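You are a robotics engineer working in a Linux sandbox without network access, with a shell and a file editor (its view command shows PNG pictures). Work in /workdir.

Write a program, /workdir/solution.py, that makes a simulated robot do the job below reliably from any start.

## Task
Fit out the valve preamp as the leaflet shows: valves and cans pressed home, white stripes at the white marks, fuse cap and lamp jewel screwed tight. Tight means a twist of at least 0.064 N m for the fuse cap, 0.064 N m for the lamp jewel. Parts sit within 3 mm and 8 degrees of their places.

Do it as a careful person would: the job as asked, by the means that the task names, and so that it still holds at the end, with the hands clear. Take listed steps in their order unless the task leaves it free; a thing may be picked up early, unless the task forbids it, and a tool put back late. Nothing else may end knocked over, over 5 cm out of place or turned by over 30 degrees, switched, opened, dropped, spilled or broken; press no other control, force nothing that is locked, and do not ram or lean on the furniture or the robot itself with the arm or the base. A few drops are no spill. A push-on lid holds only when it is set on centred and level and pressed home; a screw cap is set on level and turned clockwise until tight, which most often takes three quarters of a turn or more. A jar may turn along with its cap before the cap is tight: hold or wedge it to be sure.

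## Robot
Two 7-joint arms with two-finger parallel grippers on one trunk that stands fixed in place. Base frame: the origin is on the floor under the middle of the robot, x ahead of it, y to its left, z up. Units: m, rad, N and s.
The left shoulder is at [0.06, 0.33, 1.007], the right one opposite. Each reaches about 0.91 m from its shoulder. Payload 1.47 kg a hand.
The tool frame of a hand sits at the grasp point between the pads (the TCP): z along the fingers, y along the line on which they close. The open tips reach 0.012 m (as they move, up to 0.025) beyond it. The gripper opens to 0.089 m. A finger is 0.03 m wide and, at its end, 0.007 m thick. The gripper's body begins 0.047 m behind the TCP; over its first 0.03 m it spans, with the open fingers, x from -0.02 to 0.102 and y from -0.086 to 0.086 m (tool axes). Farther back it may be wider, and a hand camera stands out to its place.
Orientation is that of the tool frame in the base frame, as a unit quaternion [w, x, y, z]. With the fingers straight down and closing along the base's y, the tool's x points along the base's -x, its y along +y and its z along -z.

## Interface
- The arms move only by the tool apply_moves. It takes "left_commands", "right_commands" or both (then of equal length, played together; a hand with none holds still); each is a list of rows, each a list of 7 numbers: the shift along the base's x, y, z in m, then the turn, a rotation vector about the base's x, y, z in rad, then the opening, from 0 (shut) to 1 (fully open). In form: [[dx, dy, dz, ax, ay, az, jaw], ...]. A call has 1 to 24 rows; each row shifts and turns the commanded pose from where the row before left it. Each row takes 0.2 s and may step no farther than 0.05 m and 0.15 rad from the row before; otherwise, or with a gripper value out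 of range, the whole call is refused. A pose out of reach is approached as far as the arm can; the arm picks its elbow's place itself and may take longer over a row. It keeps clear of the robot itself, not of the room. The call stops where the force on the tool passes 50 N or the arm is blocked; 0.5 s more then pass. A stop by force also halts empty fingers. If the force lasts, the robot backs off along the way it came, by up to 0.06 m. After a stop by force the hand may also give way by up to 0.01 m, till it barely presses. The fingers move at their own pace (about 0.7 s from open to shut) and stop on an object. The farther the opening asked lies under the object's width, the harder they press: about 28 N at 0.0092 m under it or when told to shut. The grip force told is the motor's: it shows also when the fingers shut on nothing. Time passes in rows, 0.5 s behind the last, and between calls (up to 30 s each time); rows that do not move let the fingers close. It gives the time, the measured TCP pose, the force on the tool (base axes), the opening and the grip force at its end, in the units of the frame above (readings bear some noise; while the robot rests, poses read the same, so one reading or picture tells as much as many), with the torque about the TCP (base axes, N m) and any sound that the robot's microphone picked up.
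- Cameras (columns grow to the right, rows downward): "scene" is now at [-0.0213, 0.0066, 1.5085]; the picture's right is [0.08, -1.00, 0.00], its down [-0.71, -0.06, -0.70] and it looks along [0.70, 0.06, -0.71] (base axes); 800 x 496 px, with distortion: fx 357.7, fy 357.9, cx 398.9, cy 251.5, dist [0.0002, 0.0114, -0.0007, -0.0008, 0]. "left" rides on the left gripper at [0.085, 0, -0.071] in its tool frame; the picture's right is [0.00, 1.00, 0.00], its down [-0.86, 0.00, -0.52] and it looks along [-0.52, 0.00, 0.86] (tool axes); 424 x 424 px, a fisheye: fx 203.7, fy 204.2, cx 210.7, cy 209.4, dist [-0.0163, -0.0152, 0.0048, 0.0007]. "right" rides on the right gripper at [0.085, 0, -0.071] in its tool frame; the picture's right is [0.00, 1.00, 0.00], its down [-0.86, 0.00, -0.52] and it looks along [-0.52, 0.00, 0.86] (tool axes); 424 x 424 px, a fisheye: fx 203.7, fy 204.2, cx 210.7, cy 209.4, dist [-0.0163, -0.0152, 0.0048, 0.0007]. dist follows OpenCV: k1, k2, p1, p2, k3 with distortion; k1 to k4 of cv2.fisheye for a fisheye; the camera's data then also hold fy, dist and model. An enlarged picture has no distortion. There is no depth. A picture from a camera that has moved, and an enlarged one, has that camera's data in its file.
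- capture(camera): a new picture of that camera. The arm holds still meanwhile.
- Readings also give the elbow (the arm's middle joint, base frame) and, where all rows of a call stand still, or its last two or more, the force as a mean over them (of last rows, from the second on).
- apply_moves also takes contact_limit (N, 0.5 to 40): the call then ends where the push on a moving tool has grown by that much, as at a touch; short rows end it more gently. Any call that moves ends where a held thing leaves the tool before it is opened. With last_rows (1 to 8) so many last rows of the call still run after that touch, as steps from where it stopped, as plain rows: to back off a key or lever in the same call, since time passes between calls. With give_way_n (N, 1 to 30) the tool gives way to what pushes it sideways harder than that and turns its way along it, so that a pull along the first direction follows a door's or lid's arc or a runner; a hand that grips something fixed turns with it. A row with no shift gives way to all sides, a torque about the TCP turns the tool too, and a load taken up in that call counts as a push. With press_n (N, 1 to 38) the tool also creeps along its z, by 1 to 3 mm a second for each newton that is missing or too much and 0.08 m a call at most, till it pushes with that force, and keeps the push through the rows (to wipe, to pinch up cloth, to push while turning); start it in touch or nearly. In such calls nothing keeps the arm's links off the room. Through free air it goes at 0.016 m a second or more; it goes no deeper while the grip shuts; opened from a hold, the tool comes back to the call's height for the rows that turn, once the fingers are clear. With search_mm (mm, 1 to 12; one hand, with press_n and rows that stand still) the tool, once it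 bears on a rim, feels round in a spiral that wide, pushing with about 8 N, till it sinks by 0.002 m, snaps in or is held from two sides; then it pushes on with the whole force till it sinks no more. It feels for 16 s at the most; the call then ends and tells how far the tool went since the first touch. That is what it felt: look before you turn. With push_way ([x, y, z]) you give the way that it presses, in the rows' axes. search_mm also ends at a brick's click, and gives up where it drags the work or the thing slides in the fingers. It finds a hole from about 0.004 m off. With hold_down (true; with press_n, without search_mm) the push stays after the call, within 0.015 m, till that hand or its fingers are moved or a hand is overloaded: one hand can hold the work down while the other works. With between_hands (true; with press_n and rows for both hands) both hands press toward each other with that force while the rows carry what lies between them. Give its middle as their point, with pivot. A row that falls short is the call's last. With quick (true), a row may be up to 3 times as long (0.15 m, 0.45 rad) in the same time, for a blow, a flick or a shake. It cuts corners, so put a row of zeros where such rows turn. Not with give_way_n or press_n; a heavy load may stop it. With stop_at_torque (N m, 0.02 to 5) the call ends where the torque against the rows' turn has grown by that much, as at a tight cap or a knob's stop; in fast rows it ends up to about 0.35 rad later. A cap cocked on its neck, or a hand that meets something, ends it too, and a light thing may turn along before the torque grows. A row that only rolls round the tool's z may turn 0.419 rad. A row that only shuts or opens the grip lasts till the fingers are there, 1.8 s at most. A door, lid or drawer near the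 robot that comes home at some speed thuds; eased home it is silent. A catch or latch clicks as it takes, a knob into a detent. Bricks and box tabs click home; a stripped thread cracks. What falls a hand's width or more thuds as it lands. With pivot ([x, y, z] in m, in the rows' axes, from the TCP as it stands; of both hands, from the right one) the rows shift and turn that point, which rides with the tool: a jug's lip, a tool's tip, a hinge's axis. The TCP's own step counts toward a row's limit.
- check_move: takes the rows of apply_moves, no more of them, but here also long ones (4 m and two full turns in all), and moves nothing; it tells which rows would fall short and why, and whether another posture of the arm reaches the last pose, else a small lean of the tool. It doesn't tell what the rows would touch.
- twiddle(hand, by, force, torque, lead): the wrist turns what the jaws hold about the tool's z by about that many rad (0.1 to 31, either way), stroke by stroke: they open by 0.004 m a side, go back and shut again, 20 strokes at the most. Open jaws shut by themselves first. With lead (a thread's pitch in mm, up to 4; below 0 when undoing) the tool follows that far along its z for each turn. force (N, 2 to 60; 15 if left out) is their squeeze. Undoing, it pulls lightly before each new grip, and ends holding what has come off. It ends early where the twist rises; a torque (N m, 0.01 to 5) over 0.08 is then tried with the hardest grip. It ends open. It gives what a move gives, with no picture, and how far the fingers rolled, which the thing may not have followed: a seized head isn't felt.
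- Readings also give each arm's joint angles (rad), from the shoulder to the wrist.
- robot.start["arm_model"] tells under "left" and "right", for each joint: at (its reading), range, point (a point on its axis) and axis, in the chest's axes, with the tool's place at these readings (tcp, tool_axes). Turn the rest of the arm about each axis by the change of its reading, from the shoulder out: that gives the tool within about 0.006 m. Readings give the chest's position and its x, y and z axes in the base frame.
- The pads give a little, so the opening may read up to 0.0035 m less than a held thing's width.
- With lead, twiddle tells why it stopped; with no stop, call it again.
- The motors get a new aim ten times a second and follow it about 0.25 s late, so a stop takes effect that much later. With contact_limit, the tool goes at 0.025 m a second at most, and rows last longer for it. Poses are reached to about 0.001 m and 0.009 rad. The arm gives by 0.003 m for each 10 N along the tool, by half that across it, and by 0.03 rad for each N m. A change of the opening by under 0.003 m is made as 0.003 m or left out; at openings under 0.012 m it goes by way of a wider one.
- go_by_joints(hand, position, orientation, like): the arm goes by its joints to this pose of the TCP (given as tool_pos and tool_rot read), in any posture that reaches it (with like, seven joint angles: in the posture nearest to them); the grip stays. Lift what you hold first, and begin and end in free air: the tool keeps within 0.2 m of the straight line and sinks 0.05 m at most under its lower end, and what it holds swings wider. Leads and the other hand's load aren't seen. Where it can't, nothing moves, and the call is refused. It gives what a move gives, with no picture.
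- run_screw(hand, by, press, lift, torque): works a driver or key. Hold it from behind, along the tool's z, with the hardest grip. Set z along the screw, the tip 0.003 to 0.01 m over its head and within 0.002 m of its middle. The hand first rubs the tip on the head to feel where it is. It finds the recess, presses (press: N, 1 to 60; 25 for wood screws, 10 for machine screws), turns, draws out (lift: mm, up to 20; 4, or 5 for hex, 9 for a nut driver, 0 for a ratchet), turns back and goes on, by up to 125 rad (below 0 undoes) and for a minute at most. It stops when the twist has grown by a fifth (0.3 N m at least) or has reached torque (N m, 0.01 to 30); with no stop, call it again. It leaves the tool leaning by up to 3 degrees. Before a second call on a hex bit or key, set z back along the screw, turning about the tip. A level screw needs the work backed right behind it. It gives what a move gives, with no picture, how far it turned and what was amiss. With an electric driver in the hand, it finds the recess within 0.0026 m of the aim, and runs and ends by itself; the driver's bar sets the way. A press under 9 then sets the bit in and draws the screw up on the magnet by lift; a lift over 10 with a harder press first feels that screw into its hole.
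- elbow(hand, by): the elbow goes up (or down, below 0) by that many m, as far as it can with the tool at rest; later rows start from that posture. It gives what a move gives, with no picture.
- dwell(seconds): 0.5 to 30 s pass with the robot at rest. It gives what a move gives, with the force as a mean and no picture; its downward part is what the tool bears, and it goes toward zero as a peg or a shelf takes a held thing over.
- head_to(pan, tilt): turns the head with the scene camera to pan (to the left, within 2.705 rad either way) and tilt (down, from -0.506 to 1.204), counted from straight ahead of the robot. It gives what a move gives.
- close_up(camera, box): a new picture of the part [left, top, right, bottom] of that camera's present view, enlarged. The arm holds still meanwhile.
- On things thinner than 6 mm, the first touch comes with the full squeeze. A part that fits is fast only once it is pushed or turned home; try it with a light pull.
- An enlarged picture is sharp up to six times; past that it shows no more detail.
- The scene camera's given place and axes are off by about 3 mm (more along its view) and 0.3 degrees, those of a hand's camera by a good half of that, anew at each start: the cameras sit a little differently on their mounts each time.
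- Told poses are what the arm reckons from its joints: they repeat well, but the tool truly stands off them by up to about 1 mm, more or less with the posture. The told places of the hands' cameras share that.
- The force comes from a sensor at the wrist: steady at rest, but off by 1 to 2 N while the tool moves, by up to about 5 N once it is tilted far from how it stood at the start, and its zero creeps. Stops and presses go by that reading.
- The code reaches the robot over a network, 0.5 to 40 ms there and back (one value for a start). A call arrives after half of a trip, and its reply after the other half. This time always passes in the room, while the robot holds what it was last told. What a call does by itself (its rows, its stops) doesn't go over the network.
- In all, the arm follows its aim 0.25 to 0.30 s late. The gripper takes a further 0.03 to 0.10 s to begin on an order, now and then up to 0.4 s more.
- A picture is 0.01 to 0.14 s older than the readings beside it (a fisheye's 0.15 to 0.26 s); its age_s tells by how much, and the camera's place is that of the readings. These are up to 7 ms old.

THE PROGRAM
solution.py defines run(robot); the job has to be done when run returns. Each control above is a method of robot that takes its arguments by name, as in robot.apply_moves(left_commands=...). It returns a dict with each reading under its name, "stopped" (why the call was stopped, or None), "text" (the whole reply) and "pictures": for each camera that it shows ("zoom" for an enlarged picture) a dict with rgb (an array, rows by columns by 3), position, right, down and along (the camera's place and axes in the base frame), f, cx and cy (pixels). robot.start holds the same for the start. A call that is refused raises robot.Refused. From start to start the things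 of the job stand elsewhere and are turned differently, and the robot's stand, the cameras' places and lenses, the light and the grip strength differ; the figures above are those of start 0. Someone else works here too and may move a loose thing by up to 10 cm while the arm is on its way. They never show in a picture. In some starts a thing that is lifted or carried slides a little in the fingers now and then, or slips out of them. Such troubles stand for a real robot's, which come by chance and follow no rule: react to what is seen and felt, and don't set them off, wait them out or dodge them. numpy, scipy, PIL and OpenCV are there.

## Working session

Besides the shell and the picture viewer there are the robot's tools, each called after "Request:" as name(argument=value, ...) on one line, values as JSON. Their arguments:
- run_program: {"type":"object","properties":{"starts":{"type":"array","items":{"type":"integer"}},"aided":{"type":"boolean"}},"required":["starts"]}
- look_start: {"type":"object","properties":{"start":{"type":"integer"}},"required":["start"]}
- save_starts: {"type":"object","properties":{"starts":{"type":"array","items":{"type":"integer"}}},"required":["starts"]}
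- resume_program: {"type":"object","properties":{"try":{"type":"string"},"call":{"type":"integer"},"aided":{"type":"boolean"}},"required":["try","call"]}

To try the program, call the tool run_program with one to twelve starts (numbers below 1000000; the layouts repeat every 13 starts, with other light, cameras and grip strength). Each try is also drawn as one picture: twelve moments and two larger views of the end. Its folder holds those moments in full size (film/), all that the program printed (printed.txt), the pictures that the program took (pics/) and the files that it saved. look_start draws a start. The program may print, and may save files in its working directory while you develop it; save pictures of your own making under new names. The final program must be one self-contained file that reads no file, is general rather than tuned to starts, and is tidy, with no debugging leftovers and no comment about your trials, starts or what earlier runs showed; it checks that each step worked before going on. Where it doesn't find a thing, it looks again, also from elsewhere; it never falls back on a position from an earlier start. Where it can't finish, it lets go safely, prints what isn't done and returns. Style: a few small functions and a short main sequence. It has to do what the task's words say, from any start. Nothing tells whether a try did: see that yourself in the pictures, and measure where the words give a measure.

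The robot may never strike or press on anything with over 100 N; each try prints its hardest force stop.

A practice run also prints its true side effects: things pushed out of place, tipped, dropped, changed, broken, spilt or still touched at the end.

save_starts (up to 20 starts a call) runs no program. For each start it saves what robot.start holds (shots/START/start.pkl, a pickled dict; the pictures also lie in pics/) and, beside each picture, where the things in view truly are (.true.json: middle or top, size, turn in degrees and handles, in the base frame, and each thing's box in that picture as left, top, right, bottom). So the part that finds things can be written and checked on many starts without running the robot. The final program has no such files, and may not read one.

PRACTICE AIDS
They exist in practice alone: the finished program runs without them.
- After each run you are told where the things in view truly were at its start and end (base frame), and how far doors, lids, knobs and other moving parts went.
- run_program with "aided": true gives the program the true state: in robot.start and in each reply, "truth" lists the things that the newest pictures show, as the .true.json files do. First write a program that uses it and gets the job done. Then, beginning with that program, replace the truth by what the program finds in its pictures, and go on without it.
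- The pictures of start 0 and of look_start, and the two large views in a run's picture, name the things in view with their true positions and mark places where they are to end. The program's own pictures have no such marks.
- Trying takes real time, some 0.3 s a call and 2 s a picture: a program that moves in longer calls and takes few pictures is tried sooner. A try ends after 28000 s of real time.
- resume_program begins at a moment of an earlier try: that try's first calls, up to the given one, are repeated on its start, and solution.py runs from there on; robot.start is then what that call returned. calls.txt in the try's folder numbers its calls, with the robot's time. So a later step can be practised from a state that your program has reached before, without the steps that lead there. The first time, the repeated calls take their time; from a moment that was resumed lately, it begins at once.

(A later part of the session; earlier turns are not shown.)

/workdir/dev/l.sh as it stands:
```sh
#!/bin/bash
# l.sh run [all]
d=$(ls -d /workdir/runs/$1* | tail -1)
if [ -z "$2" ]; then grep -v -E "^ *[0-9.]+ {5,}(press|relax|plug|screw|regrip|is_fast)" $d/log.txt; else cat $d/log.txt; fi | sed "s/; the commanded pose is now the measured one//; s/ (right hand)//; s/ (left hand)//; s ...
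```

```bash
cd /workdir; for s in 10 11 2 4 7; do echo "#### $s"; dev/l.sh 026_start$s | grep -v -E "survey|take fit|mount|align|UNLIKE|seat score|grip right|changed by" | sed 's/STOP screw\/screw_down stopped in//' | cut -c1-130; done
```

```text
#### 10
 13.1 == lamp jewel call 9
 39.1 held [-0.8 0. 0. ] score 0.71 w 0.02 ('TRUE', array([-0.9, 0.4, 0.9]), 'tilt', 1, 'yaw-amp', -21)
 46.1 sweep [-23. 47.] tilt 45
 84.8 turns None
 84.8 !! FAKE JAM
 156.2 !! lamp jewel: it does not run down its thread and get tight
 164.4 held [1.1 0. 0. ] score 0.69 w 0.0205 ('TRUE', array([1.8, 0.6, 0.1]), 'tilt', 0, 'yaw-amp', 61)
 174.3 !! Trouble: it has been put back
 177.0 == lamp jewel call 117
 203.2 held [-0. 0. 0.] score 0.68 w 0.02 ('TRUE', array([-0.2, 0.4, 0.9]), 'tilt', 0, 'yaw-amp', 54)
 212.2 sweep [-23. 47.] tilt 45
 333.1  row 12: TORQUE; t [0.8086, -0.0935, 0.836] [0.6, -0.3, 1.2] [0.14, 0.09, -0.03] 0.0205
 336.8 is_tight z 836.3 [0.5 0.8 3.1] Mz 0.08 w 0.02 az 46
 337.6 is_tight z 836.2 [0.4 0.4 3. ] Mz 0.12 w 0.02 az 43
 338.5 is_tight z 836.1 [0.6 0.1 0.9] Mz 0.01 w 0.0331 az 42
 338.5 tight True
 338.5 turns 2.93
 338.5 !! after tight ([0.815, -0.093, 0.812], -29.0, 0) grip N 0.0
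 338.5 sweep [-23. 47.] tilt 45
 347.9 !! twisted -1 ([0.815, -0.093, 0.812], -29.0, 0) grip N 27.9
 350.1 !! twists [0.01 0.15 0.22 0.25 0.33 0.24 0.24 0.25 0.24 0.1 ]
 359.6 !! twisted 1 ([0.815, -0.093, 0.812], -5.0, 0) grip N 27.7
 360.6 !! twists [-0.07 -0.08 -0.08 -0.11 -0.05 -0.05 -0.07 -0.06 -0.03 -0.02]
 361.9 == fuse cap call 224
 386.2 !! INJECT lean 5.1
 390.8 held [-2.8 0. 0. ] score 0.51 w 0.0216 ('TRUE', array([-1.4, 0.4, -1.5]), 'tilt', 5, 'yaw-amp', -27)
 399.9 sweep [-22. 48.] tilt 40
 525.8  row 15: TORQUE; t [0.8172, -0.1514, 0.8429] [-0.2, 1.3, 1.4] [0.01, 0.09, 0.05] 0.0216
 530.1 is_tight z 843.1 [-2.1 -0.8 1.5] Mz 0.31 w 0.0216 az 46
 531.9 is_tight z 841.6 [-0.3 0.9 0.8] Mz -0.09 w 0.034 az 46
 531.9 tight True
 531.9 turns 2.99
 531.9 !! after tight ([0.822, -0.152, 0.82], -122.0, 0) grip N 0.1
 531.9 sweep [-22. 48.] tilt 40
 540.1 !! twisted -1 ([0.822, -0.152, 0.82], -123.0, 0) grip N 28.0
 541.9 !! twists [-0.01 0.37 0.3 0.31 0.29 0.29 0.18 0.18 0.17 0.24]
 551.4 !! twisted 1 ([0.822, -0.152, 0.82], -101.0, 0) grip N 27.8
 552.8 !! twists [-0.07 -0.15 -0.17 -0.18 -0.14 -0.13 -0.14 -0.12 -0.07 -0.03]
 558.0 !! Done.
 558.0 END
#### 11
 13.1 == lamp jewel call 9
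 43.0 !! INJECT lean 4.3
 51.1 held [-0.6 0. 0. ] score 0.71 w 0.0208 ('TRUE', array([-0.9, -0. , -0.4]), 'tilt', 4, 'yaw-amp', 5)
 58.8 sweep [-44. 16.] tilt 45
 197.4  row 12: TORQUE; t [0.7626, -0.0491, 0.8367] [1.3, -0.1, 0.3] [0.01, -0.13, 0.0] 0.02
 201.8 is_tight z 837.2 [1.5 0.5 3. ] Mz 0.0 w 0.0204 az 14
 202.6 is_tight z 837.0 [3.1 0.3 1.2] Mz 0.05 w 0.0204 az 11
 203.3 is_tight z 837.1 [ 0.1 -0.3 3. ] Mz 0.11 w 0.02 az 9
 205.0 is_tight z 837.1 [-0.1 0. -0.6] Mz -0.02 w 0.0332 az 8
 205.0 tight True
 205.0 turns 3.05
 205.0 !! after tight ([0.768, -0.053, 0.812], -101.0, 0) grip N 0.0
 205.0 sweep [-44. 16.] tilt 45
 213.6 !! twisted -1 ([0.768, -0.053, 0.812], -101.0, 0) grip N 27.8
 214.6 !! twists [-0.02 0.02 0.04 0.17 0.22 0.21 0.3 0.3 0.29 0.27]
 223.8 !! twisted 1 ([0.768, -0.053, 0.812], -92.0, 0) grip N 28.1
 224.8 !! twists [ 0.02 -0.07 -0.03 -0.02 0.05 0.04 0.01 -0.01 -0.08 -0.03]
 226.1 == fuse cap call 133
 254.4 held [0.3 0. 0. ] score 0.55 w 0.022 ('TRUE', array([-0.5, -0.6, 0.7]), 'tilt', 0, 'yaw-amp', -25)
 262.1 sweep [-42. 28.] tilt 45
 301.9 turns None
 301.9 !! FAKE JAM
 362.3 !! fuse cap: it does not run down its thread and get tight
 372.3 held [2. 0. 0.] score 0.32 w 0.0216 ('TRUE', array([0.3, 0.3, 7.1]), 'tilt', 0, 'yaw-amp', 84)
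 382.8 !! Trouble: it has been put back
 385.6 == fuse cap call 241
 411.7 held [-0.2 0. 0. ] score 0.58 w 0.0212 ('TRUE', array([-0.1, -0.3, 0.4]), 'tilt', 0, 'yaw-amp', 69)
 420.6 sweep [-42. 28.] tilt 45
 542.3  row 15: TORQUE; t [0.7469, -0.1068, 0.8394] [2.6, 1.5, -0.1] [-0.08, -0.07, -0.19] 0.0216
 547.0 is_tight z 839.8 [1.2 1.8 0.6] Mz 0.06 w 0.0212 az 25
 547.7 is_tight z 839.9 [0.2 1.1 1.8] Mz 0.25 w 0.0216 az 23
 548.6 is_tight z 839.2 [ 0.7 0.4 -0.5] Mz -0.02 w 0.0332 az 23
 548.6 tight True
 548.6 turns 3.01
 548.6 !! after tight ([0.751, -0.111, 0.82], -52.0, 0) grip N 0.1
 548.6 sweep [-42. 28.] tilt 45
 557.6 !! twisted -1 ([0.751, -0.11, 0.82], -52.0, 0) grip N 27.9
 559.4 !! twists [-0.02 0.18 0.28 0.4 0.46 0.49 0.5 0.42 0.43 0.26]
 568.7 !! twisted 1 ([0.751, -0.11, 0.82], -28.0, 0) grip N 28.0
 569.7 !! twists [-0.08 -0.08 -0.04 -0.1 -0.11 -0.06 -0.06 -0.04 0.03 -0.02]
 578.4 !! Done.
 578.4 END
#### 2
 13.2 == lamp jewel call 9
 39.6 held [-0.5 0. 0. ] score 0.68 w 0.0209 ('TRUE', array([ 0.2, -0.6, 0.6]), 'tilt', 0, 'yaw-amp', 12)
 46.1 sweep [-38. 27.] tilt 45
 56.9  row 12: TORQUE; t [0.7588, -0.0404, 0.8371] [-0.4, 0.9, 0.5] [-0.03, -0.1, -0.01] 0.0205
 61.7 is_tight z 837.0 [-1.3 0.2 0.4] Mz -0.2 w 0.0209 az 25
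 62.5 is_tight z 837.3 [-3.2 -0.9 1.5] Mz -0.19 w 0.0209 az 22
 63.2 is_tight z 837.2 [-0.8 -0.6 0.9] Mz -0.21 w 0.0209 az 20
 64.0 is_tight z 837.0 [-3.1 -1.7 2.2] Mz -0.19 w 0.0209 az 17
 64.8 is_tight z 837.0 [-3.3 -1.4 1.8] Mz -0.2 w 0.0209 az 14
 65.5 is_tight z 836.6 [-1.1 -1.3 1.5] Mz -0.17 w 0.0209 az 12
 66.3 is_tight z 836.6 [0.1 0.1 1.5] Mz -0.16 w 0.0209 az 9
 67.1 is_tight z 836.9 [-0.1 -0.3 1.9] Mz -0.17 w 0.0209 az 7
 67.9 is_tight z 836.9 [-2.9 -0.6 2.9] Mz -0.17 w 0.0209 az 4
 68.6 is_tight z 836.9 [-3.2 -0.7 3.3] Mz -0.18 w 0.0209 az 2
 69.4 is_tight z 836.9 [-3.2 -0.6 2.6] Mz -0.17 w 0.0209 az -1
 70.2 is_tight z 836.9 [-3.2 -0.5 3. ] Mz -0.12 w 0.0209 az -4
 70.9 is_tight z 836.9 [-3.5 -0.7 3.1] Mz -0.12 w 0.0209 az -6
 71.7 is_tight z 836.9 [-3.2 -0.8 3.3] Mz -0.09 w 0.0209 az -9
 72.6 is_tight z 836.9 [-3.1 -1.1 3.6] Mz -0.09 w 0.0209 az -12
 73.4 is_tight z 836.8 [-0.3 0.1 3. ] Mz -0.1 w 0.0209 az -14
 74.1 is_tight z 836.8 [-0.6 -0.1 2.7] Mz -0.07 w 0.0209 az -17
 74.9 is_tight z 836.9 [-0.4 -0.8 1.5] Mz -0.07 w 0.0209 az -19
 75.7 is_tight z 836.9 [-0.5 -0.3 1.3] Mz -0.03 w 0.0209 az -22
 76.6 is_tight z 836.2 [-0.8 0.5 0. ] Mz -0.02 w 0.0328 az -22
 76.6 tight False
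 83.1  row 11: TORQUE; t [0.7593, -0.0415, 0.8364] [-0.2, 1.0, 0.9] [-0.12, -0.1, -0.05] 0.0202
 87.1 is_tight z 836.4 [-2.6 1.3 -0.3] Mz -0.19 w 0.0205 az 24
 87.8 is_tight z 836.4 [-2.5 1. -0.7] Mz -0.19 w 0.0205 az 22
 88.6 is_tight z 836.3 [-0.9 1.9 -0.7] Mz -0.2 w 0.0205 az 19
 89.4 is_tight z 836.3 [-0.7 2. -0.5] Mz -0.19 w 0.0205 az 16
 90.2 is_tight z 836.3 [-3.3 1. -0.3] Mz -0.17 w 0.0205 az 14
 90.9 is_tight z 836.3 [-3.5 1.7 0.2] Mz -0.17 w 0.0205 az 11
 91.7 is_tight z 836.3 [-3.7 1.1 -0.1] Mz -0.16 w 0.0205 az 9
 92.5 is_tight z 836.2 [-3.9 1. 0.1] Mz -0.16 w 0.0205 az 6
 93.2 is_tight z 836.2 [-1.3 1.5 -0.2] Mz -0.16 w 0.0205 az 4
 94.0 is_tight z 836.4 [-1.1 1.7 -0.3] Mz -0.14 w 0.0205 az 1
 94.8 is_tight z 836.4 [-3.1 0.9 0.3] Mz -0.13 w 0.0205 az -1
 95.5 is_tight z 836.2 [-3.4 0.2 0.8] Mz -0.13 w 0.0202 az -4
 96.3 is_tight z 836.2 [-3.4 0.4 0.3] Mz -0.13 w 0.0202 az -6
 97.1 is_tight z 836.2 [-3.8 0.7 0.3] Mz -0.1 w 0.0202 az -9
 97.9 is_tight z 836.2 [-0.7 1. -0.4] Mz -0.12 w 0.0202 az -12
 98.6 is_tight z 836.2 [-3.8 0.2 0. ] Mz -0.09 w 0.0202 az -14
 99.4 is_tight z 836.2 [-4.4 0.2 0.3] Mz -0.09 w 0.0202 az -17
 100.2 is_tight z 836.2 [-1.2 0.7 0.1] Mz -0.06 w 0.0202 az -20
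 101.1 is_tight z 836.5 [-0.8 0.8 0.2] Mz -0.04 w 0.0331 az -20
 101.1 tight False
 107.6  row 14: TORQUE; t [0.76, -0.0391, 0.8361] [-0.6, 1.1, 1.1] [0.03, -0.05, 0.02] 0.0209
 111.9 is_tight z 836.7 [ 0.1 2.4 -0.3] Mz -0.19 w 0.0205 az 25
 112.7 is_tight z 836.6 [ 0.1 2. -0.5] Mz -0.2 w 0.0205 az 22
 113.5 is_tight z 836.6 [-0.1 2.7 -0.2] Mz -0.17 w 0.0205 az 20
 114.2 is_tight z 836.5 [ 0.1 2. -0.3] Mz -0.19 w 0.0205 az 17
 115.0 is_tight z 836.4 [-0.2 2.1 -0.4] Mz -0.19 w 0.0205 az 15
 115.8 is_tight z 836.7 [-0.1 2.7 0.2] Mz -0.19 w 0.0205 az 12
 116.5 is_tight z 836.7 [-0.3 2.2 -0.1] Mz -0.16 w 0.0205 az 10
 117.3 is_tight z 836.6 [-0.4 2. -0.3] Mz -0.18 w 0.0205 az 7
 118.1 is_tight z 836.6 [0.1 1.5 0. ] Mz -0.13 w 0.0205 az 4
 118.9 is_tight z 836.6 [-0.9 1.5 -0.2] Mz -0.14 w 0.0205 az 2
 119.6 is_tight z 836.3 [-0.9 1.2 -0.4] Mz -0.11 w 0.0205 az -1
 120.4 is_tight z 836.3 [-0.9 1.1 -0.1] Mz -0.11 w 0.0205 az -3
 121.2 is_tight z 836.3 [-0.9 1.6 -0.2] Mz -0.1 w 0.0205 az -6
 121.9 is_tight z 836.3 [-0.9 0.9 -0.2] Mz -0.08 w 0.0205 az -9
 122.7 is_tight z 836.5 [-0.7 0.9 0. ] Mz -0.08 w 0.0202 az -11
 123.5 is_tight z 836.5 [-1.2 0.9 0. ] Mz -0.06 w 0.0202 az -14
 124.5 is_tight z 836.5 [-0.9 0.8 -0.2] Mz -0.05 w 0.0331 az -14
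 124.5 tight False
 128.2 turns None
 128.2 !! FAKE JAM
 198.3 !! lamp jewel: it does not run down its thread and get tight
 204.5 held [-0.2 0. 0. ] score 0.62 w 0.0205 ('TRUE', array([ 0.3, -0.7, 1.4]), 'tilt', 0, 'yaw-amp', 33)
 214.6 !! Trouble: it has been put back
 217.4 == lamp jewel call 171
 250.1 held [0. 0. 0.] score 0.67 w 0.0202 ('TRUE', array([ 0.8, -0.4, 0.4]), 'tilt', 0, 'yaw-amp', 61)
 259.6 sweep [-38. 27.] tilt 45
 270.9  row 14: TORQUE; t [0.7596, -0.039, 0.8358] [-0.4, 1.7, 1.0] [0.03, -0.04, 0.04] 0.0205
 276.1 is_tight z 835.5 [-0.2 -1.5 -1. ] Mz -0.18 w 0.0209 az 25
 276.9 is_tight z 835.5 [ 0. -1.8 -0.8] Mz -0.18 w 0.0209 az 22
 277.6 is_tight z 835.4 [-0.4 -2. -0.8] Mz -0.19 w 0.0209 az 20
 278.4 is_tight z 835.4 [-0.5 -1.7 -0.5] Mz -0.18 w 0.0209 az 17
 279.2 is_tight z 835.4 [ 0. -2.3 -0.7] Mz -0.19 w 0.0209 az 14
 280.0 is_tight z 835.2 [ 0.3 -1. -0.3] Mz -0.14 w 0.0209 az 12
 280.8 is_tight z 835.2 [ 0. -1.1 -0.5] Mz -0.18 w 0.0209 az 9
 281.6 is_tight z 835.2 [ 0. -1.3 -0.5] Mz -0.17 w 0.0209 az 7
 282.4 is_tight z 835.2 [-0.3 -1.1 -0.4] Mz -0.16 w 0.0209 az 4
 283.1 is_tight z 835.4 [ 0.1 -0.6 -0.4] Mz -0.16 w 0.0209 az 1
 283.9 is_tight z 835.4 [ 0.2 -1.8 -0.6] Mz -0.13 w 0.0209 az -1
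 285.0 is_tight z 835.4 [-0.3 -1.8 -0.4] Mz -0.12 w 0.0209 az -4
 285.7 is_tight z 835.4 [-0.2 -2.3 -0.2] Mz -0.13 w 0.0209 az -6
 286.7 is_tight z 835.3 [ 0.3 -2.1 -0.3] Mz -0.1 w 0.0209 az -9
 287.5 is_tight z 835.3 [-0.1 -1.9 0. ] Mz -0.12 w 0.0209 az -11
 288.4 is_tight z 835.1 [ 0. -1.6 0.1] Mz -0.08 w 0.0209 az -14
 289.1 is_tight z 835.1 [-0.4 -2.6 0.2] Mz -0.07 w 0.0209 az -16
 289.9 is_tight z 835.3 [-0.1 -3.7 0. ] Mz -0.06 w 0.0209 az -19
 290.7 is_tight z 835.2 [-0.8 -3.7 0. ] Mz -0.05 w 0.0209 az -21
 292.1 is_tight z 835.4 [-0.6 0.7 0. ] Mz -0.04 w 0.0328 az -21
 292.1 tight False
 299.0  row 14: TORQUE; t [0.76, -0.0392, 0.8364] [0.3, -0.9, 1.6] [0.02, -0.08, 0.04] 0.0202
 304.1 is_tight z 836.8 [-3.1 1.7 0.8] Mz -0.15 w 0.0205 az 25
 304.9 is_tight z 836.8 [-3.3 2.1 0.5] Mz -0.15 w 0.0205 az 22
 305.7 is_tight z 836.5 [-3.6 1.9 0.5] Mz -0.16 w 0.0205 az 19
 306.4 is_tight z 836.5 [-3.6 2.2 0.8] Mz -0.16 w 0.0205 az 17
 307.2 is_tight z 836.7 [-3.8 2.2 0.5] Mz -0.17 w 0.0205 az 14
 308.0 is_tight z 836.7 [-3.6 2.2 0.3] Mz -0.14 w 0.0205 az 12
 308.8 is_tight z 836.6 [-3.7 2. 0.6] Mz -0.16 w 0.0205 az 9
 309.5 is_tight z 836.6 [-4.3 1.8 0.6] Mz -0.14 w 0.0205 az 7
 310.4 is_tight z 836.7 [-3.5 1.4 0.8] Mz -0.15 w 0.0205 az 4
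 311.2 is_tight z 836.6 [-3.6 1.8 1.4] Mz -0.12 w 0.0205 az 1
 311.9 is_tight z 836.5 [-4.1 1.3 0.8] Mz -0.12 w 0.0205 az -1
 312.7 is_tight z 836.5 [-4.1 1.2 1.1] Mz -0.1 w 0.0205 az -4
 313.5 is_tight z 836.3 [-4.6 1.6 0.9] Mz -0.11 w 0.0205 az -6
 314.4 is_tight z 836.3 [-4.1 2.1 0.1] Mz -0.13 w 0.0202 az -9
 315.1 is_tight z 836.2 [-3.9 1.3 0.3] Mz -0.08 w 0.0202 az -11
 316.0 is_tight z 836.4 [-3.2 1.4 0.8] Mz -0.06 w 0.0202 az -14
 316.8 is_tight z 836.4 [-3.8 1.5 0. ] Mz -0.05 w 0.0202 az -17
 317.5 is_tight z 836.3 [-1.6 1.1 0. ] Mz -0.03 w 0.0202 az -19
 318.5 is_tight z 836.1 [-0.7 0.7 -0.1] Mz -0.04 w 0.0331 az -19
 318.5 tight False
 324.6  row 10: TORQUE; t [0.7591, -0.0419, 0.8356] [-0.2, 2.7, 0.2] [-0.05, -0.09, -0.07] 0.0205
 328.3 is_tight z 835.4 [-0.4 4. -0.7] Mz -0.15 w 0.0209 az 25
 329.1 is_tight z 835.4 [ 0. 4.5 -1.1] Mz -0.17 w 0.0209 az 22
 329.9 is_tight z 835.4 [-0.3 4.6 -0.9] Mz -0.16 w 0.0209 az 20
 330.6 is_tight z 835.4 [-0.9 4.6 -0.8] Mz -0.16 w 0.0209 az 17
 331.4 is_tight z 835.3 [-1.1 3.6 -0.8] Mz -0.14 w 0.0209 az 15
 332.2 is_tight z 835.2 [-1.2 3.9 -0.5] Mz -0.14 w 0.0209 az 12
 332.9 is_tight z 835.2 [-1. 3.4 -0.7] Mz -0.16 w 0.0209 az 9
 333.7 is_tight z 835.2 [-1.2 2.7 -0.6] Mz -0.13 w 0.0209 az 6
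 334.5 is_tight z 835.1 [-0.9 3.3 -0.5] Mz -0.16 w 0.0209 az 4
 335.2 is_tight z 835.2 [-0.5 2.4 -0.3] Mz -0.14 w 0.0209 az 2
 336.0 is_tight z 835.2 [-0.8 1.8 -0.2] Mz -0.12 w 0.0209 az -1
 336.8 is_tight z 835.1 [-0.5 1.1 -0.2] Mz -0.11 w 0.0209 az -3
 337.6 is_tight z 835.1 [-0.4 1.6 -0.1] Mz -0.09 w 0.0209 az -6
 338.3 is_tight z 835.1 [-0.6 1.3 -0.1] Mz -0.1 w 0.0209 az -9
 339.1 is_tight z 835.0 [-1. 1.2 -0.1] Mz -0.09 w 0.0209 az -11
 340.7 is_tight z 834.9 [-0.1 1.6 -1.9] Mz -0.08 w 0.0209 az -14
 341.4 is_tight z 835.0 [-1. 1.1 -3. ] Mz -0.01 w 0.0209 az -17
 343.2 is_tight z 834.9 [-0.4 0.7 0. ] Mz -0.05 w 0.0328 az -17
 343.2 tight False
 349.4  row 12: TORQUE; t [0.7589, -0.0408, 0.8355] [0.3, 0.9, 0.3] [0.0, -0.07, -0.01] 0.0209
 353.4 is_tight z 835.3 [ 0.3 1.5 -1.1] Mz -0.17 w 0.0202 az 24
 354.2 is_tight z 835.1 [ 0.2 1.6 -0.9] Mz -0.15 w 0.0202 az 22
 354.9 is_tight z 835.1 [-0.2 2.1 -0.9] Mz -0.16 w 0.0202 az 19
 355.7 is_tight z 835.1 [-0.1 1.7 -0.8] Mz -0.18 w 0.0202 az 17
 356.5 is_tight z 835.1 [-0.3 2. -0.7] Mz -0.17 w 0.0202 az 14
 357.2 is_tight z 835.1 [-0.2 1.7 -0.4] Mz -0.14 w 0.0202 az 12
 358.0 is_tight z 835.1 [-0.4 1.7 -0.6] Mz -0.15 w 0.0202 az 9
 358.8 is_tight z 835.1 [-0.5 1.8 -0.4] Mz -0.15 w 0.0202 az 6
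 359.6 is_tight z 835.1 [ 0. 1.1 -0.6] Mz -0.14 w 0.0202 az 4
 360.3 is_tight z 835.2 [-0.9 1.6 -0.5] Mz -0.14 w 0.0202 az 1
 361.1 is_tight z 835.1 [-0.6 1. -0.4] Mz -0.12 w 0.0202 az -1
 361.9 is_tight z 835.1 [-0.6 1.4 -0.3] Mz -0.15 w 0.0202 az -4
 362.6 is_tight z 835.1 [-0.7 1.4 -0.1] Mz -0.09 w 0.0202 az -6
 363.4 is_tight z 835.0 [-0.7 1. -0.1] Mz -0.11 w 0.0202 az -9
 364.2 is_tight z 835.0 [-0.4 0.7 0. ] Mz -0.08 w 0.0202 az -12
 364.9 is_tight z 835.0 [-0.7 1.1 -0.1] Mz -0.05 w 0.0202 az -14
 365.7 is_tight z 835.0 [-0.5 0.7 0.2] Mz -0.06 w 0.0202 az -17
 367.3 is_tight z 835.0 [-3.3 1.5 0.1] Mz -0.06 w 0.0202 az -19
 368.1 is_tight z 835.0 [-4. -0.1 -0.6] Mz -0.04 w 0.0202 az -22
 368.9 is_tight z 835.0 [-0.8 1.5 -2.6] Mz 0.03 w 0.0202 az -24
 370.6 is_tight z 835.5 [-0.5 0.3 0.2] Mz -0.01 w 0.0331 az -24
 370.6 tight False
 377.2  row 14: TORQUE; t [0.7596, -0.0397, 0.8351] [1.2, 1.1, 1.1] [0.06, -0.13, 0.05] 0.0209
 381.6 is_tight z 836.1 [0. 2.7 1.6] Mz -0.2 w 0.0202 az 24
 382.3 is_tight z 835.7 [-0.2 2.7 2. ] Mz -0.19 w 0.0202 az 22
 383.1 is_tight z 835.7 [0. 2.2 1.8] Mz -0.16 w 0.0202 az 19
 383.9 is_tight z 835.7 [-0.4 2.1 1.9] Mz -0.17 w 0.0202 az 17
 384.6 is_tight z 835.6 [0. 2.3 1.7] Mz -0.17 w 0.0202 az 14
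 385.4 is_tight z 835.5 [-0.2 2.1 2.2] Mz -0.13 w 0.0202 az 11
 386.2 is_tight z 835.5 [-0.2 1.8 2.6] Mz -0.15 w 0.0202 az 9
 387.0 is_tight z 835.4 [-0.4 2.4 2.2] Mz -0.15 w 0.0202 az 7
 387.7 is_tight z 835.5 [0.2 2.1 1.3] Mz -0.14 w 0.0202 az 4
 388.5 is_tight z 835.5 [1. 1.4 1.4] Mz -0.13 w 0.0202 az 1
 389.3 is_tight z 835.6 [0.1 1.6 0.4] Mz -0.11 w 0.0202 az -1
< truncated lines 258-482 >
... 845.2 [0.3 1.6 0. ] Mz -0.11 w 0.022 az 2
 705.1 is_tight z 845.5 [ 0. 1.9 -0.1] Mz -0.13 w 0.022 az -0
 705.9 is_tight z 845.4 [-0.3 2. 0.1] Mz -0.13 w 0.022 az -3
 706.6 is_tight z 845.2 [-0.4 1.3 -0.3] Mz -0.09 w 0.022 az -5
 707.4 is_tight z 845.2 [-0.1 1. 0.3] Mz -0.09 w 0.022 az -8
 708.2 is_tight z 845.2 [-0.1 0.7 0.2] Mz -0.08 w 0.022 az -11
 708.9 is_tight z 845.2 [-0.5 1. -0.1] Mz -0.07 w 0.022 az -13
 709.7 is_tight z 845.2 [-0.3 0.8 0.1] Mz -0.08 w 0.022 az -16
 710.5 is_tight z 845.1 [-0.5 0.5 0.1] Mz -0.05 w 0.022 az -18
 711.2 is_tight z 844.9 [-0.7 0.6 0. ] Mz -0.03 w 0.022 az -21
 712.0 is_tight z 844.9 [-0.4 0.4 -0.1] Mz -0.04 w 0.022 az -23
 712.8 is_tight z 844.9 [-0.9 0.1 -0.1] Mz 0.0 w 0.022 az -26
 713.6 is_tight z 845.1 [-0.6 0.3 0. ] Mz -0.02 w 0.022 az -29
 714.3 is_tight z 845.1 [-0.7 0.4 -0.1] Mz 0.01 w 0.022 az -31
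 715.3 is_tight z 845.1 [-0.4 0.2 -0.1] Mz 0.0 w 0.0338 az -31
 715.3 tight False
 722.0  row 12: TORQUE; t [0.7474, -0.1007, 0.8457] [-0.6, 1.8, -0.3] [-0.12, -0.08, -0.09] 0.0216
 725.7 is_tight z 845.8 [ 0.6 1.8 -0.7] Mz -0.15 w 0.022 az 31
 726.5 is_tight z 845.8 [ 0.7 2.4 -1.1] Mz -0.17 w 0.022 az 28
 727.3 is_tight z 846.0 [ 0.4 1.9 -0.7] Mz -0.17 w 0.022 az 25
 728.0 is_tight z 845.9 [ 0.3 2.5 -1.1] Mz -0.18 w 0.022 az 23
 728.8 is_tight z 845.6 [ 0.4 1.7 -1.1] Mz -0.15 w 0.022 az 20
 729.6 is_tight z 845.6 [ 0.2 2.2 -1. ] Mz -0.18 w 0.022 az 18
 730.4 is_tight z 845.7 [ 0.8 1.6 -0.8] Mz -0.16 w 0.022 az 15
 731.2 is_tight z 845.7 [-0.9 2. -0.3] Mz -0.18 w 0.022 az 13
 732.0 is_tight z 845.7 [ 0.5 1.6 -0.3] Mz -0.13 w 0.022 az 10
 732.8 is_tight z 845.7 [ 0.5 2. -0.7] Mz -0.15 w 0.022 az 7
 733.5 is_tight z 845.6 [-0.1 2.1 -0.1] Mz -0.15 w 0.022 az 5
 734.3 is_tight z 845.6 [ 0. 1.3 -0.4] Mz -0.14 w 0.022 az 2
 735.1 is_tight z 845.6 [-0.3 2. -0.1] Mz -0.12 w 0.022 az -0
 735.9 is_tight z 845.6 [-0.3 1.8 -0.2] Mz -0.15 w 0.022 az -3
 736.6 is_tight z 845.6 [-0.2 1.4 -0.4] Mz -0.11 w 0.022 az -5
 737.4 is_tight z 845.6 [-0.1 1.4 -0.4] Mz -0.1 w 0.022 az -8
 738.2 is_tight z 845.7 [-0.5 1.4 -0.4] Mz -0.1 w 0.022 az -11
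 738.9 is_tight z 845.7 [-0.2 1.1 -0.1] Mz -0.1 w 0.022 az -13
 739.7 is_tight z 845.6 [-0.5 1.1 0. ] Mz -0.08 w 0.022 az -16
 740.5 is_tight z 845.6 [-0.4 1.1 0. ] Mz -0.07 w 0.022 az -18
 741.2 is_tight z 845.2 [-0.4 0.7 0. ] Mz -0.06 w 0.022 az -21
 742.0 is_tight z 845.2 [-0.6 0.7 0. ] Mz -0.05 w 0.022 az -23
 742.8 is_tight z 845.5 [-0.6 0.5 0. ] Mz -0.02 w 0.022 az -26
 743.8 is_tight z 845.6 [-0.3 0.4 -0.1] Mz -0.03 w 0.0338 az -26
 743.8 tight False
 750.6  row 12: TORQUE; t [0.747, -0.1, 0.8458] [-0.6, 2.3, 0.0] [-0.16, -0.06, -0.08] 0.0216
 754.5 is_tight z 846.3 [0.1 1.9 0.8] Mz -0.14 w 0.022 az 30
 755.3 is_tight z 846.3 [0.6 2.1 0.8] Mz -0.13 w 0.022 az 27
 756.0 is_tight z 846.3 [0. 2.2 1.6] Mz -0.14 w 0.022 az 25
 756.8 is_tight z 846.2 [0.4 2.1 1.3] Mz -0.17 w 0.022 az 22
 757.6 is_tight z 846.2 [0.4 2.4 1.5] Mz -0.16 w 0.022 az 20
 758.4 is_tight z 846.1 [-0.1 2.5 2.5] Mz -0.13 w 0.022 az 17
 759.1 is_tight z 846.1 [0. 2.4 1.9] Mz -0.15 w 0.022 az 15
 759.9 is_tight z 846.1 [-0.1 2.4 1.7] Mz -0.15 w 0.022 az 12
 760.7 is_tight z 846.1 [-0.2 2.8 2.4] Mz -0.16 w 0.022 az 10
 761.4 is_tight z 846.1 [-0.3 2.2 2.3] Mz -0.13 w 0.022 az 7
 762.2 is_tight z 845.9 [-0.6 2. 1.7] Mz -0.15 w 0.022 az 4
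 763.0 is_tight z 845.9 [0.2 2.4 1.4] Mz -0.11 w 0.022 az 2
 763.8 is_tight z 845.8 [-0.1 1.7 1.8] Mz -0.12 w 0.022 az -1
 764.5 is_tight z 845.8 [-0.4 1.7 2. ] Mz -0.13 w 0.022 az -3
 765.3 is_tight z 846.0 [-0.3 1.8 2.2] Mz -0.13 w 0.022 az -6
 766.1 is_tight z 845.9 [-0.3 1.3 2.1] Mz -0.12 w 0.022 az -8
 766.8 is_tight z 845.9 [0.7 1.5 1.1] Mz -0.1 w 0.022 az -11
 767.6 is_tight z 845.9 [0.2 1.4 0.3] Mz -0.11 w 0.022 az -13
 768.4 is_tight z 845.9 [0.3 1. 1. ] Mz -0.11 w 0.022 az -16
 769.1 is_tight z 845.9 [-0.1 1.3 0.4] Mz -0.08 w 0.022 az -18
 769.9 is_tight z 845.9 [0. 0.9 0.2] Mz -0.05 w 0.022 az -21
 770.7 is_tight z 845.9 [-0.4 0.8 0.1] Mz -0.06 w 0.022 az -24
 771.5 is_tight z 845.9 [-0.5 0.2 0. ] Mz -0.02 w 0.022 az -27
 772.2 is_tight z 845.9 [-0.3 0.2 0.1] Mz -0.01 w 0.022 az -29
 773.0 is_tight z 846.0 [-0.6 0.3 0. ] Mz -0.01 w 0.022 az -32
 773.8 is_tight z 845.9 [-1.1 0.3 0.2] Mz 0.01 w 0.022 az -34
 774.8 is_tight z 846.0 [-0.6 0.2 0. ] Mz 0.01 w 0.0338 az -34
 774.8 tight False
 782.1  row 13: TORQUE; t [0.7472, -0.0997, 0.846] [0.1, 1.2, 0.3] [-0.05, -0.07, -0.05] 0.022
 786.2 is_tight z 845.8 [ 0.3 1.9 -0.5] Mz -0.14 w 0.0216 az 31
 787.0 is_tight z 845.8 [ 0. 1.7 -0.9] Mz -0.14 w 0.0216 az 28
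 787.8 is_tight z 846.0 [ 0.2 2.1 -1. ] Mz -0.16 w 0.0216 az 25
 788.5 is_tight z 845.9 [ 0.2 2.1 -1. ] Mz -0.15 w 0.0216 az 23
 789.3 is_tight z 845.9 [ 0.1 1.8 -0.8] Mz -0.15 w 0.0216 az 21
 790.1 is_tight z 845.8 [ 0.1 1.8 -0.9] Mz -0.15 w 0.0216 az 18
 790.9 is_tight z 845.8 [-0.2 2.4 -0.8] Mz -0.17 w 0.0216 az 16
 791.6 is_tight z 845.8 [ 0.2 2. -0.8] Mz -0.17 w 0.0216 az 13
 792.4 is_tight z 845.8 [ 0.2 1.6 -0.7] Mz -0.16 w 0.0216 az 10
 793.2 is_tight z 845.8 [ 0.4 1. -0.8] Mz -0.16 w 0.0216 az 8
 793.9 is_tight z 845.8 [-0.3 1.7 -0.8] Mz -0.17 w 0.0216 az 5
 794.7 is_tight z 845.9 [-0.2 1.7 -0.6] Mz -0.14 w 0.0216 az 3
 795.5 is_tight z 845.9 [-0.4 1.3 -0.6] Mz -0.13 w 0.0216 az 0
 796.4 is_tight z 845.7 [-0.4 1.3 -0.4] Mz -0.12 w 0.0216 az -3
 797.1 is_tight z 845.7 [-0.3 1.2 -0.4] Mz -0.12 w 0.0216 az -5
 797.9 is_tight z 845.7 [-0.4 0.9 -0.4] Mz -0.11 w 0.0216 az -8
 798.7 is_tight z 845.6 [-0.3 1.1 -0.3] Mz -0.1 w 0.0216 az -11
 799.4 is_tight z 845.6 [-0.3 1.4 -0.4] Mz -0.1 w 0.0216 az -13
 800.2 is_tight z 845.6 [-0.2 0.9 0.2] Mz -0.08 w 0.0216 az -16
 801.0 is_tight z 845.6 [-0.4 0.7 -0.1] Mz -0.08 w 0.0216 az -18
 801.8 is_tight z 845.6 [-0.3 1. -0.1] Mz -0.06 w 0.0216 az -21
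 802.5 is_tight z 845.6 [-0.2 0.5 0.1] Mz -0.05 w 0.0216 az -23
 804.1 is_tight z 845.5 [-0.9 1. -0.5] Mz -0.02 w 0.0216 az -26
 804.9 is_tight z 845.6 [-0.7 1.3 -1.1] Mz -0.03 w 0.0216 az -28
 805.6 is_tight z 845.6 [-1. 1.1 -1.3] Mz 0.0 w 0.0216 az -31
 806.6 is_tight z 846.8 [-0.5 0.3 0.1] Mz 0.0 w 0.0331 az -31
 806.6 tight False
 813.7  row 13: TORQUE; t [0.7475, -0.0996, 0.8472] [-0.4, 2.1, -0.1] [-0.13, -0.01, -0.06] 0.0216
 817.6 is_tight z 847.6 [0. 4. 1.] Mz -0.15 w 0.022 az 31
 818.4 is_tight z 847.6 [-0.5 3.4 1.5] Mz -0.15 w 0.022 az 28
 819.2 is_tight z 847.8 [0.1 3.3 1.9] Mz -0.17 w 0.022 az 25
 819.9 is_tight z 847.8 [-0.6 3.7 1.2] Mz -0.17 w 0.022 az 23
 820.9 is_tight z 847.8 [-0.5 2.7 1.7] Mz -0.19 w 0.0216 az 20
 821.7 is_tight z 847.8 [-0.2 3.2 1.7] Mz -0.18 w 0.0216 az 18
 822.5 is_tight z 847.7 [-0.6 3.4 1.6] Mz -0.17 w 0.0216 az 15
 823.3 is_tight z 847.7 [-0.8 3.1 2.9] Mz -0.16 w 0.0216 az 12
 824.1 is_tight z 847.7 [-0.3 3.2 2.5] Mz -0.12 w 0.0216 az 10
 825.1 is_tight z 847.7 [0.4 3.9 0.7] Mz -0.16 w 0.0216 az 7
 825.8 is_tight z 847.5 [0. 3.5 0.9] Mz -0.12 w 0.0216 az 5
 826.6 is_tight z 847.4 [-1. 2.4 2.1] Mz -0.14 w 0.0216 az 2
 827.4 is_tight z 847.6 [-0.6 2.7 1.7] Mz -0.18 w 0.0216 az -0
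 828.1 is_tight z 847.6 [0.7 3. 0.6] Mz -0.13 w 0.0216 az -3
 829.7 is_tight z 847.6 [-0.1 1.8 1.8] Mz -0.14 w 0.0216 az -5
 830.5 is_tight z 847.5 [-0.1 1.5 2.2] Mz -0.1 w 0.0216 az -8
 831.4 is_tight z 847.6 [0.1 1. 2.4] Mz -0.1 w 0.0216 az -10
 832.1 is_tight z 847.6 [-0.2 1.5 2.6] Mz -0.09 w 0.0216 az -13
 832.9 is_tight z 847.4 [-0.4 0.8 2.4] Mz -0.08 w 0.0216 az -16
 833.7 is_tight z 847.3 [0.1 1.5 2.5] Mz -0.09 w 0.0216 az -18
 834.5 is_tight z 847.4 [0. 1.3 2.4] Mz -0.06 w 0.0216 az -21
 835.2 is_tight z 847.4 [-0.5 1.5 3.1] Mz -0.03 w 0.0216 az -23
 836.0 is_tight z 847.3 [-0.2 1.2 3. ] Mz -0.04 w 0.0216 az -26
 836.8 is_tight z 847.2 [-0.2 0.9 2.7] Mz -0.03 w 0.0216 az -28
 837.5 is_tight z 847.3 [0.6 0.9 2.8] Mz -0.03 w 0.0216 az -31
 838.3 is_tight z 847.3 [0.2 0.9 3.1] Mz -0.01 w 0.0216 az -34
 839.3 is_tight z 846.2 [-0.4 0.3 0.3] Mz 0.0 w 0.0335 az -34
 839.3 tight False
 845.0  row 9: TORQUE; th [0.7463, -0.1021, 0.8467] [-0.3, 0.7, -0.3] [-0.18, -0.05, -0.16] 0.0216
 849.0 is_tight z 846.9 [ 2.8 2.9 -0.4] Mz -0.15 w 0.0216 az 31
 849.7 is_tight z 846.9 [2.8 2.8 0.7] Mz -0.15 w 0.0216 az 28
 850.6 is_tight z 846.8 [ 4.2 3.8 -0.1] Mz -0.16 w 0.0216 az 25
 851.4 is_tight z 846.7 [2.8 3.2 0.7] Mz -0.17 w 0.0216 az 23
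 852.4 is_tight z 846.8 [0.9 3.1 0.9] Mz -0.17 w 0.0216 az 20
 853.2 is_tight z 846.8 [0.4 2.2 1.5] Mz -0.17 w 0.0216 az 18
 854.0 is_tight z 846.9 [0.7 2.3 0.3] Mz -0.17 w 0.0216 az 15
 854.8 is_tight z 846.9 [0.5 1.9 0.5] Mz -0.14 w 0.0216 az 13
 855.5 is_tight z 846.9 [-0.4 1.8 1.4] Mz -0.17 w 0.0216 az 10
 856.3 is_tight z 846.9 [-0.3 1.6 2. ] Mz -0.14 w 0.0216 az 7
 857.1 is_tight z 846.9 [0.4 2.2 0.5] Mz -0.14 w 0.0216 az 5
 857.8 is_tight z 847.0 [0.3 1.5 0.3] Mz -0.12 w 0.0216 az 2
 858.6 is_tight z 847.0 [0.5 1.4 0.6] Mz -0.13 w 0.0216 az -0
 859.5 is_tight z 846.7 [ 0.9 1. -0.3] Mz -0.14 w 0.0216 az -3
 860.2 is_tight z 846.7 [-0.2 1.5 -0.2] Mz -0.11 w 0.0216 az -6
 861.0 is_tight z 846.7 [-0.2 1.2 -0.2] Mz -0.12 w 0.0216 az -8
 861.8 is_tight z 846.6 [-0.3 1.1 -0.1] Mz -0.08 w 0.0216 az -11
 862.6 is_tight z 846.6 [-0.7 0.9 0.2] Mz -0.09 w 0.0216 az -13
 863.3 is_tight z 846.5 [-0.1 0.8 0.2] Mz -0.06 w 0.0216 az -16
 864.1 is_tight z 846.5 [-0.6 0.6 0.1] Mz -0.07 w 0.0216 az -19
 864.9 is_tight z 846.5 [-0.4 0.5 -0.1] Mz -0.05 w 0.0216 az -21
 865.6 is_tight z 846.7 [ 2. 1.1 -0.2] Mz 0.0 w 0.0216 az -24
 866.6 is_tight z 846.6 [-0.6 0.4 -0.1] Mz -0.02 w 0.0331 az -24
 866.6 tight False
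 872.5  row 9: TORQUE; th [0.7465, -0.1018, 0.8465] [-0.2, 1.6, -0.3] [-0.14, -0.08, -0.2] 0.022
 876.0 is_tight z 846.4 [ 0.3 1.7 -1.3] Mz -0.12 w 0.022 az 31
 876.8 is_tight z 846.6 [ 0.4 1.4 -1.1] Mz -0.11 w 0.022 az 28
 877.6 is_tight z 846.6 [ 0.5 1.8 -0.8] Mz -0.09 w 0.022 az 25
 878.4 is_tight z 846.6 [ 0.2 1. -0.3] Mz -0.05 w 0.022 az 23
 879.2 is_tight z 846.7 [ 0.2 1.2 -0.9] Mz -0.07 w 0.022 az 20
 880.0 is_tight z 846.7 [ 0.1 1.3 -0.8] Mz -0.08 w 0.022 az 17
 880.7 is_tight z 846.4 [-0.3 1.3 -0.4] Mz 0.07 w 0.022 az 15
 881.7 is_tight z 846.4 [ 0. 1.7 -0.6] Mz -0.18 w 0.0338 az 15
 881.7 tight True
 881.7 turns 3.01
 881.7 !! after tight ([0.754, -0.102, 0.82], -107.0, 0) grip N 0.0
 881.7 sweep [-37. 33.] tilt 44
 891.1 !! twisted -1 ([0.754, -0.102, 0.82], -107.0, 0) grip N 27.7
 892.1 !! twists [0.11 0.38 0.32 0.32 0.31 0.3 0.19 0.24 0.17 0.17]
 901.8 !! twisted 1 ([0.754, -0.102, 0.82], -85.0, 0) grip N 28.0
 902.8 !! twists [ 0.13 -0.02 0. -0.03 -0.05 -0.02 -0.03 0. -0.02 -0.02]
 911.5 !! Done.
 911.5 END
#### 4
 13.9 == lamp jewel call 9
 42.2 held [-0.4 0. 0. ] score 0.63 w 0.0204 ('TRUE', array([-1. , 0.3, 0.6]), 'tilt', 0, 'yaw-amp', -8)
 49.9 sweep [-31. 9.] tilt 45
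 98.1 turns None
 98.1 !! FAKE JAM
 191.3 !! lamp jewel: it does not run down its thread and get tight
 202.1 held [2.7 0. 0. ] score 0.57 w 0.0204 ('TRUE', array([3.2, 0.1, 6.5]), 'tilt', 0, 'yaw-amp', 15)
 212.8 !! Trouble: it has been put back
 215.6 == lamp jewel call 155
 242.3 held [-0.3 0. 0. ] score 0.64 w 0.0201 ('TRUE', array([-0.1, 0.3, -0.4]), 'tilt', 0, 'yaw-amp', -14)
 249.7 sweep [-36. 14.] tilt 45
 401.8  row 5: TORQUE; th [0.7482, -0.0863, 0.8368] [-0.3, 0.0, 1.5] [0.05, -0.18, -0.12] 0.0201
 405.2 is_tight z 836.3 [-0.4 -1. 0. ] Mz 0.13 w 0.0207 az 12
 406.0 is_tight z 836.5 [ 1.8 0.1 -0.2] Mz 0.1 w 0.0207 az 10
 406.8 is_tight z 836.5 [ 1.6 -0.3 0.2] Mz 0.09 w 0.0207 az 7
 407.6 is_tight z 836.5 [-0.1 -0.1 0. ] Mz 0.04 w 0.0207 az 4
 408.3 is_tight z 836.6 [1.6 0.2 0.2] Mz -0.02 w 0.0204 az 2
 409.1 is_tight z 836.6 [-0.1 -0.8 0.1] Mz 0.06 w 0.0204 az -1
 410.7 is_tight z 836.6 [-1.7 -0.5 0. ] Mz 0.07 w 0.0201 az -3
 412.2 is_tight z 836.6 [-0.7 1.5 -0.2] Mz 0.23 w 0.0201 az -6
 414.0 is_tight z 837.5 [-0.8 -0.3 0.1] Mz 0.03 w 0.0332 az -6
 414.0 tight True
 414.0 turns 3.05
 414.0 !! after tight ([0.754, -0.086, 0.812], -113.0, 0) grip N 0.0
 414.0 sweep [-36. 14.] tilt 45
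 424.4 !! twisted -1 ([0.754, -0.086, 0.812], -113.0, 0) grip N 28.4
 426.2 !! twists [-0.02 0.12 -0.03 0.07 0.04 0.01 0.04 0.08 0.15 0.23]
 435.7 !! twisted 1 ([0.754, -0.086, 0.812], -89.0, 0) grip N 28.1
 436.7 !! twists [-0.02 -0.05 -0.06 -0.04 -0.04 -0.06 -0.03 -0.07 -0.04 -0.06]
 438.0 == fuse cap call 289
 467.4 !! INJECT lean -7.4
 477.8 held [1. 0. 0.] score 0.55 w 0.0216 ('TRUE', array([-1.1, 0.1, -3.2]), 'tilt', 7, 'yaw-amp', -63)
 483.6 sweep [-30. 5.] tilt 40
 490.6 turns None
 495.2 !! Trouble: it does not run down its thread and get tight
 498.2 == fuse cap call 337
 529.3 !! Trouble: it is not where it should be
 531.1 == fuse cap call 364
 558.1 !! Trouble: it is not to be seen
 558.1 == fuse cap call 385
 579.3 !! Trouble: it is not to be seen
 579.3 == fuse cap call 402
 600.6 !! Trouble: it is not to be seen
 600.6 !! Not done: rectifier, output valve, valve V3, valve V2, valve V1, red can, yellow can, blue can, fuse, fuse cap
 600.6 END
#### 7
 11.9 == lamp jewel call 8
 40.3 held [0.2 0. 0. ] score 0.77 w 0.0206 ('TRUE', array([ 0.5, 0.1, -0.7]), 'tilt', 0, 'yaw-amp', 32)
 51.2 sweep [-32. 28.] tilt 40
 95.4 turns None
 95.4 !! FAKE JAM
 170.6 !! lamp jewel: it does not run down its thread and get tight
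 175.8 held [3.5 0. 0. ] score 0.50 w 0.0199 ('TRUE', array([5. , 0.1, 5.3]), 'tilt', 0, 'yaw-amp', 48)
 186.1 !! Trouble: it has been put back
 188.9 == lamp jewel call 125
 221.7 held [1.2 0. 0. ] score 0.74 w 0.0203 ('TRUE', array([ 0.9, -0.5, -0.5]), 'tilt', 0, 'yaw-amp', 86)
 228.5 sweep [-32. 28.] tilt 40
 366.8  row 10: TORQUE; t [0.7408, -0.032, 0.8399] [0.0, 0.0, 0.9] [0.11, 0.03, -0.02] 0.0199
 370.6 is_tight z 840.2 [-0.8 -2.9 1.2] Mz 0.36 w 0.0199 az 26
 371.6 is_tight z 840.1 [ 1.1 -0.5 1.1] Mz 0.08 w 0.0333 az 26
 371.6 tight True
 371.6 turns 3.03
 371.6 !! after tight ([0.746, -0.033, 0.812], -7.0, 0) grip N 0.1
 371.6 sweep [-32. 28.] tilt 40
 380.1 !! twisted -1 ([0.746, -0.033, 0.812], -7.0, 0) grip N 27.9
 381.1 !! twists [-0.03 0.25 0.32 0.29 0.3 0.24 0.21 0.13 0.16 0.1 ]
 391.1 !! twisted 1 ([0.746, -0.033, 0.812], 16.0, 0) grip N 27.9
 392.1 !! twists [ 0.03 -0.03 -0.05 -0.06 -0.06 -0.03 -0.04 -0.03 -0.02 -0.02]
 393.7 == fuse cap call 244
 421.6 !! INJECT lean 5.5
 425.0 held [-1.9 0. 0. ] score 0.51 w 0.0217 ('TRUE', array([-1.3, -0.5, -1.6]), 'tilt', 5, 'yaw-amp', 30)
 432.7 sweep [-31. 39.] tilt 45
 555.5  row 9: TORQUE; th [0.7416, -0.0929, 0.8459] [0.4, -0.2, 1.6] [0.12, 0.11, 0.02] 0.0217
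 559.1 is_tight z 846.3 [ 1.5 -0.4 3.5] Mz 0.37 w 0.0217 az 37
 560.1 is_tight z 845.4 [ 1.1 -0.6 1.3] Mz 0.1 w 0.0339 az 37
 560.1 tight True
 560.1 turns 2.93
 560.1 !! after tight ([0.747, -0.093, 0.82], -58.0, 0) grip N 0.1
 560.1 sweep [-31. 39.] tilt 45
 568.6 !! twisted -1 ([0.747, -0.093, 0.82], -59.0, 0) grip N 28.5
 570.1 !! twists [-0.02 0.33 0.3 0.28 0.24 0.19 0.15 0.18 0.16 0.24]
 580.0 !! twisted 1 ([0.747, -0.093, 0.82], -38.0, 0) grip N 27.7
 581.0 !! twists [ 0.01 -0.08 -0.02 -0.04 -0.06 -0.02 -0.03 -0.03 -0.03 0. ]
 591.0 !! Done.
 591.0 END
```

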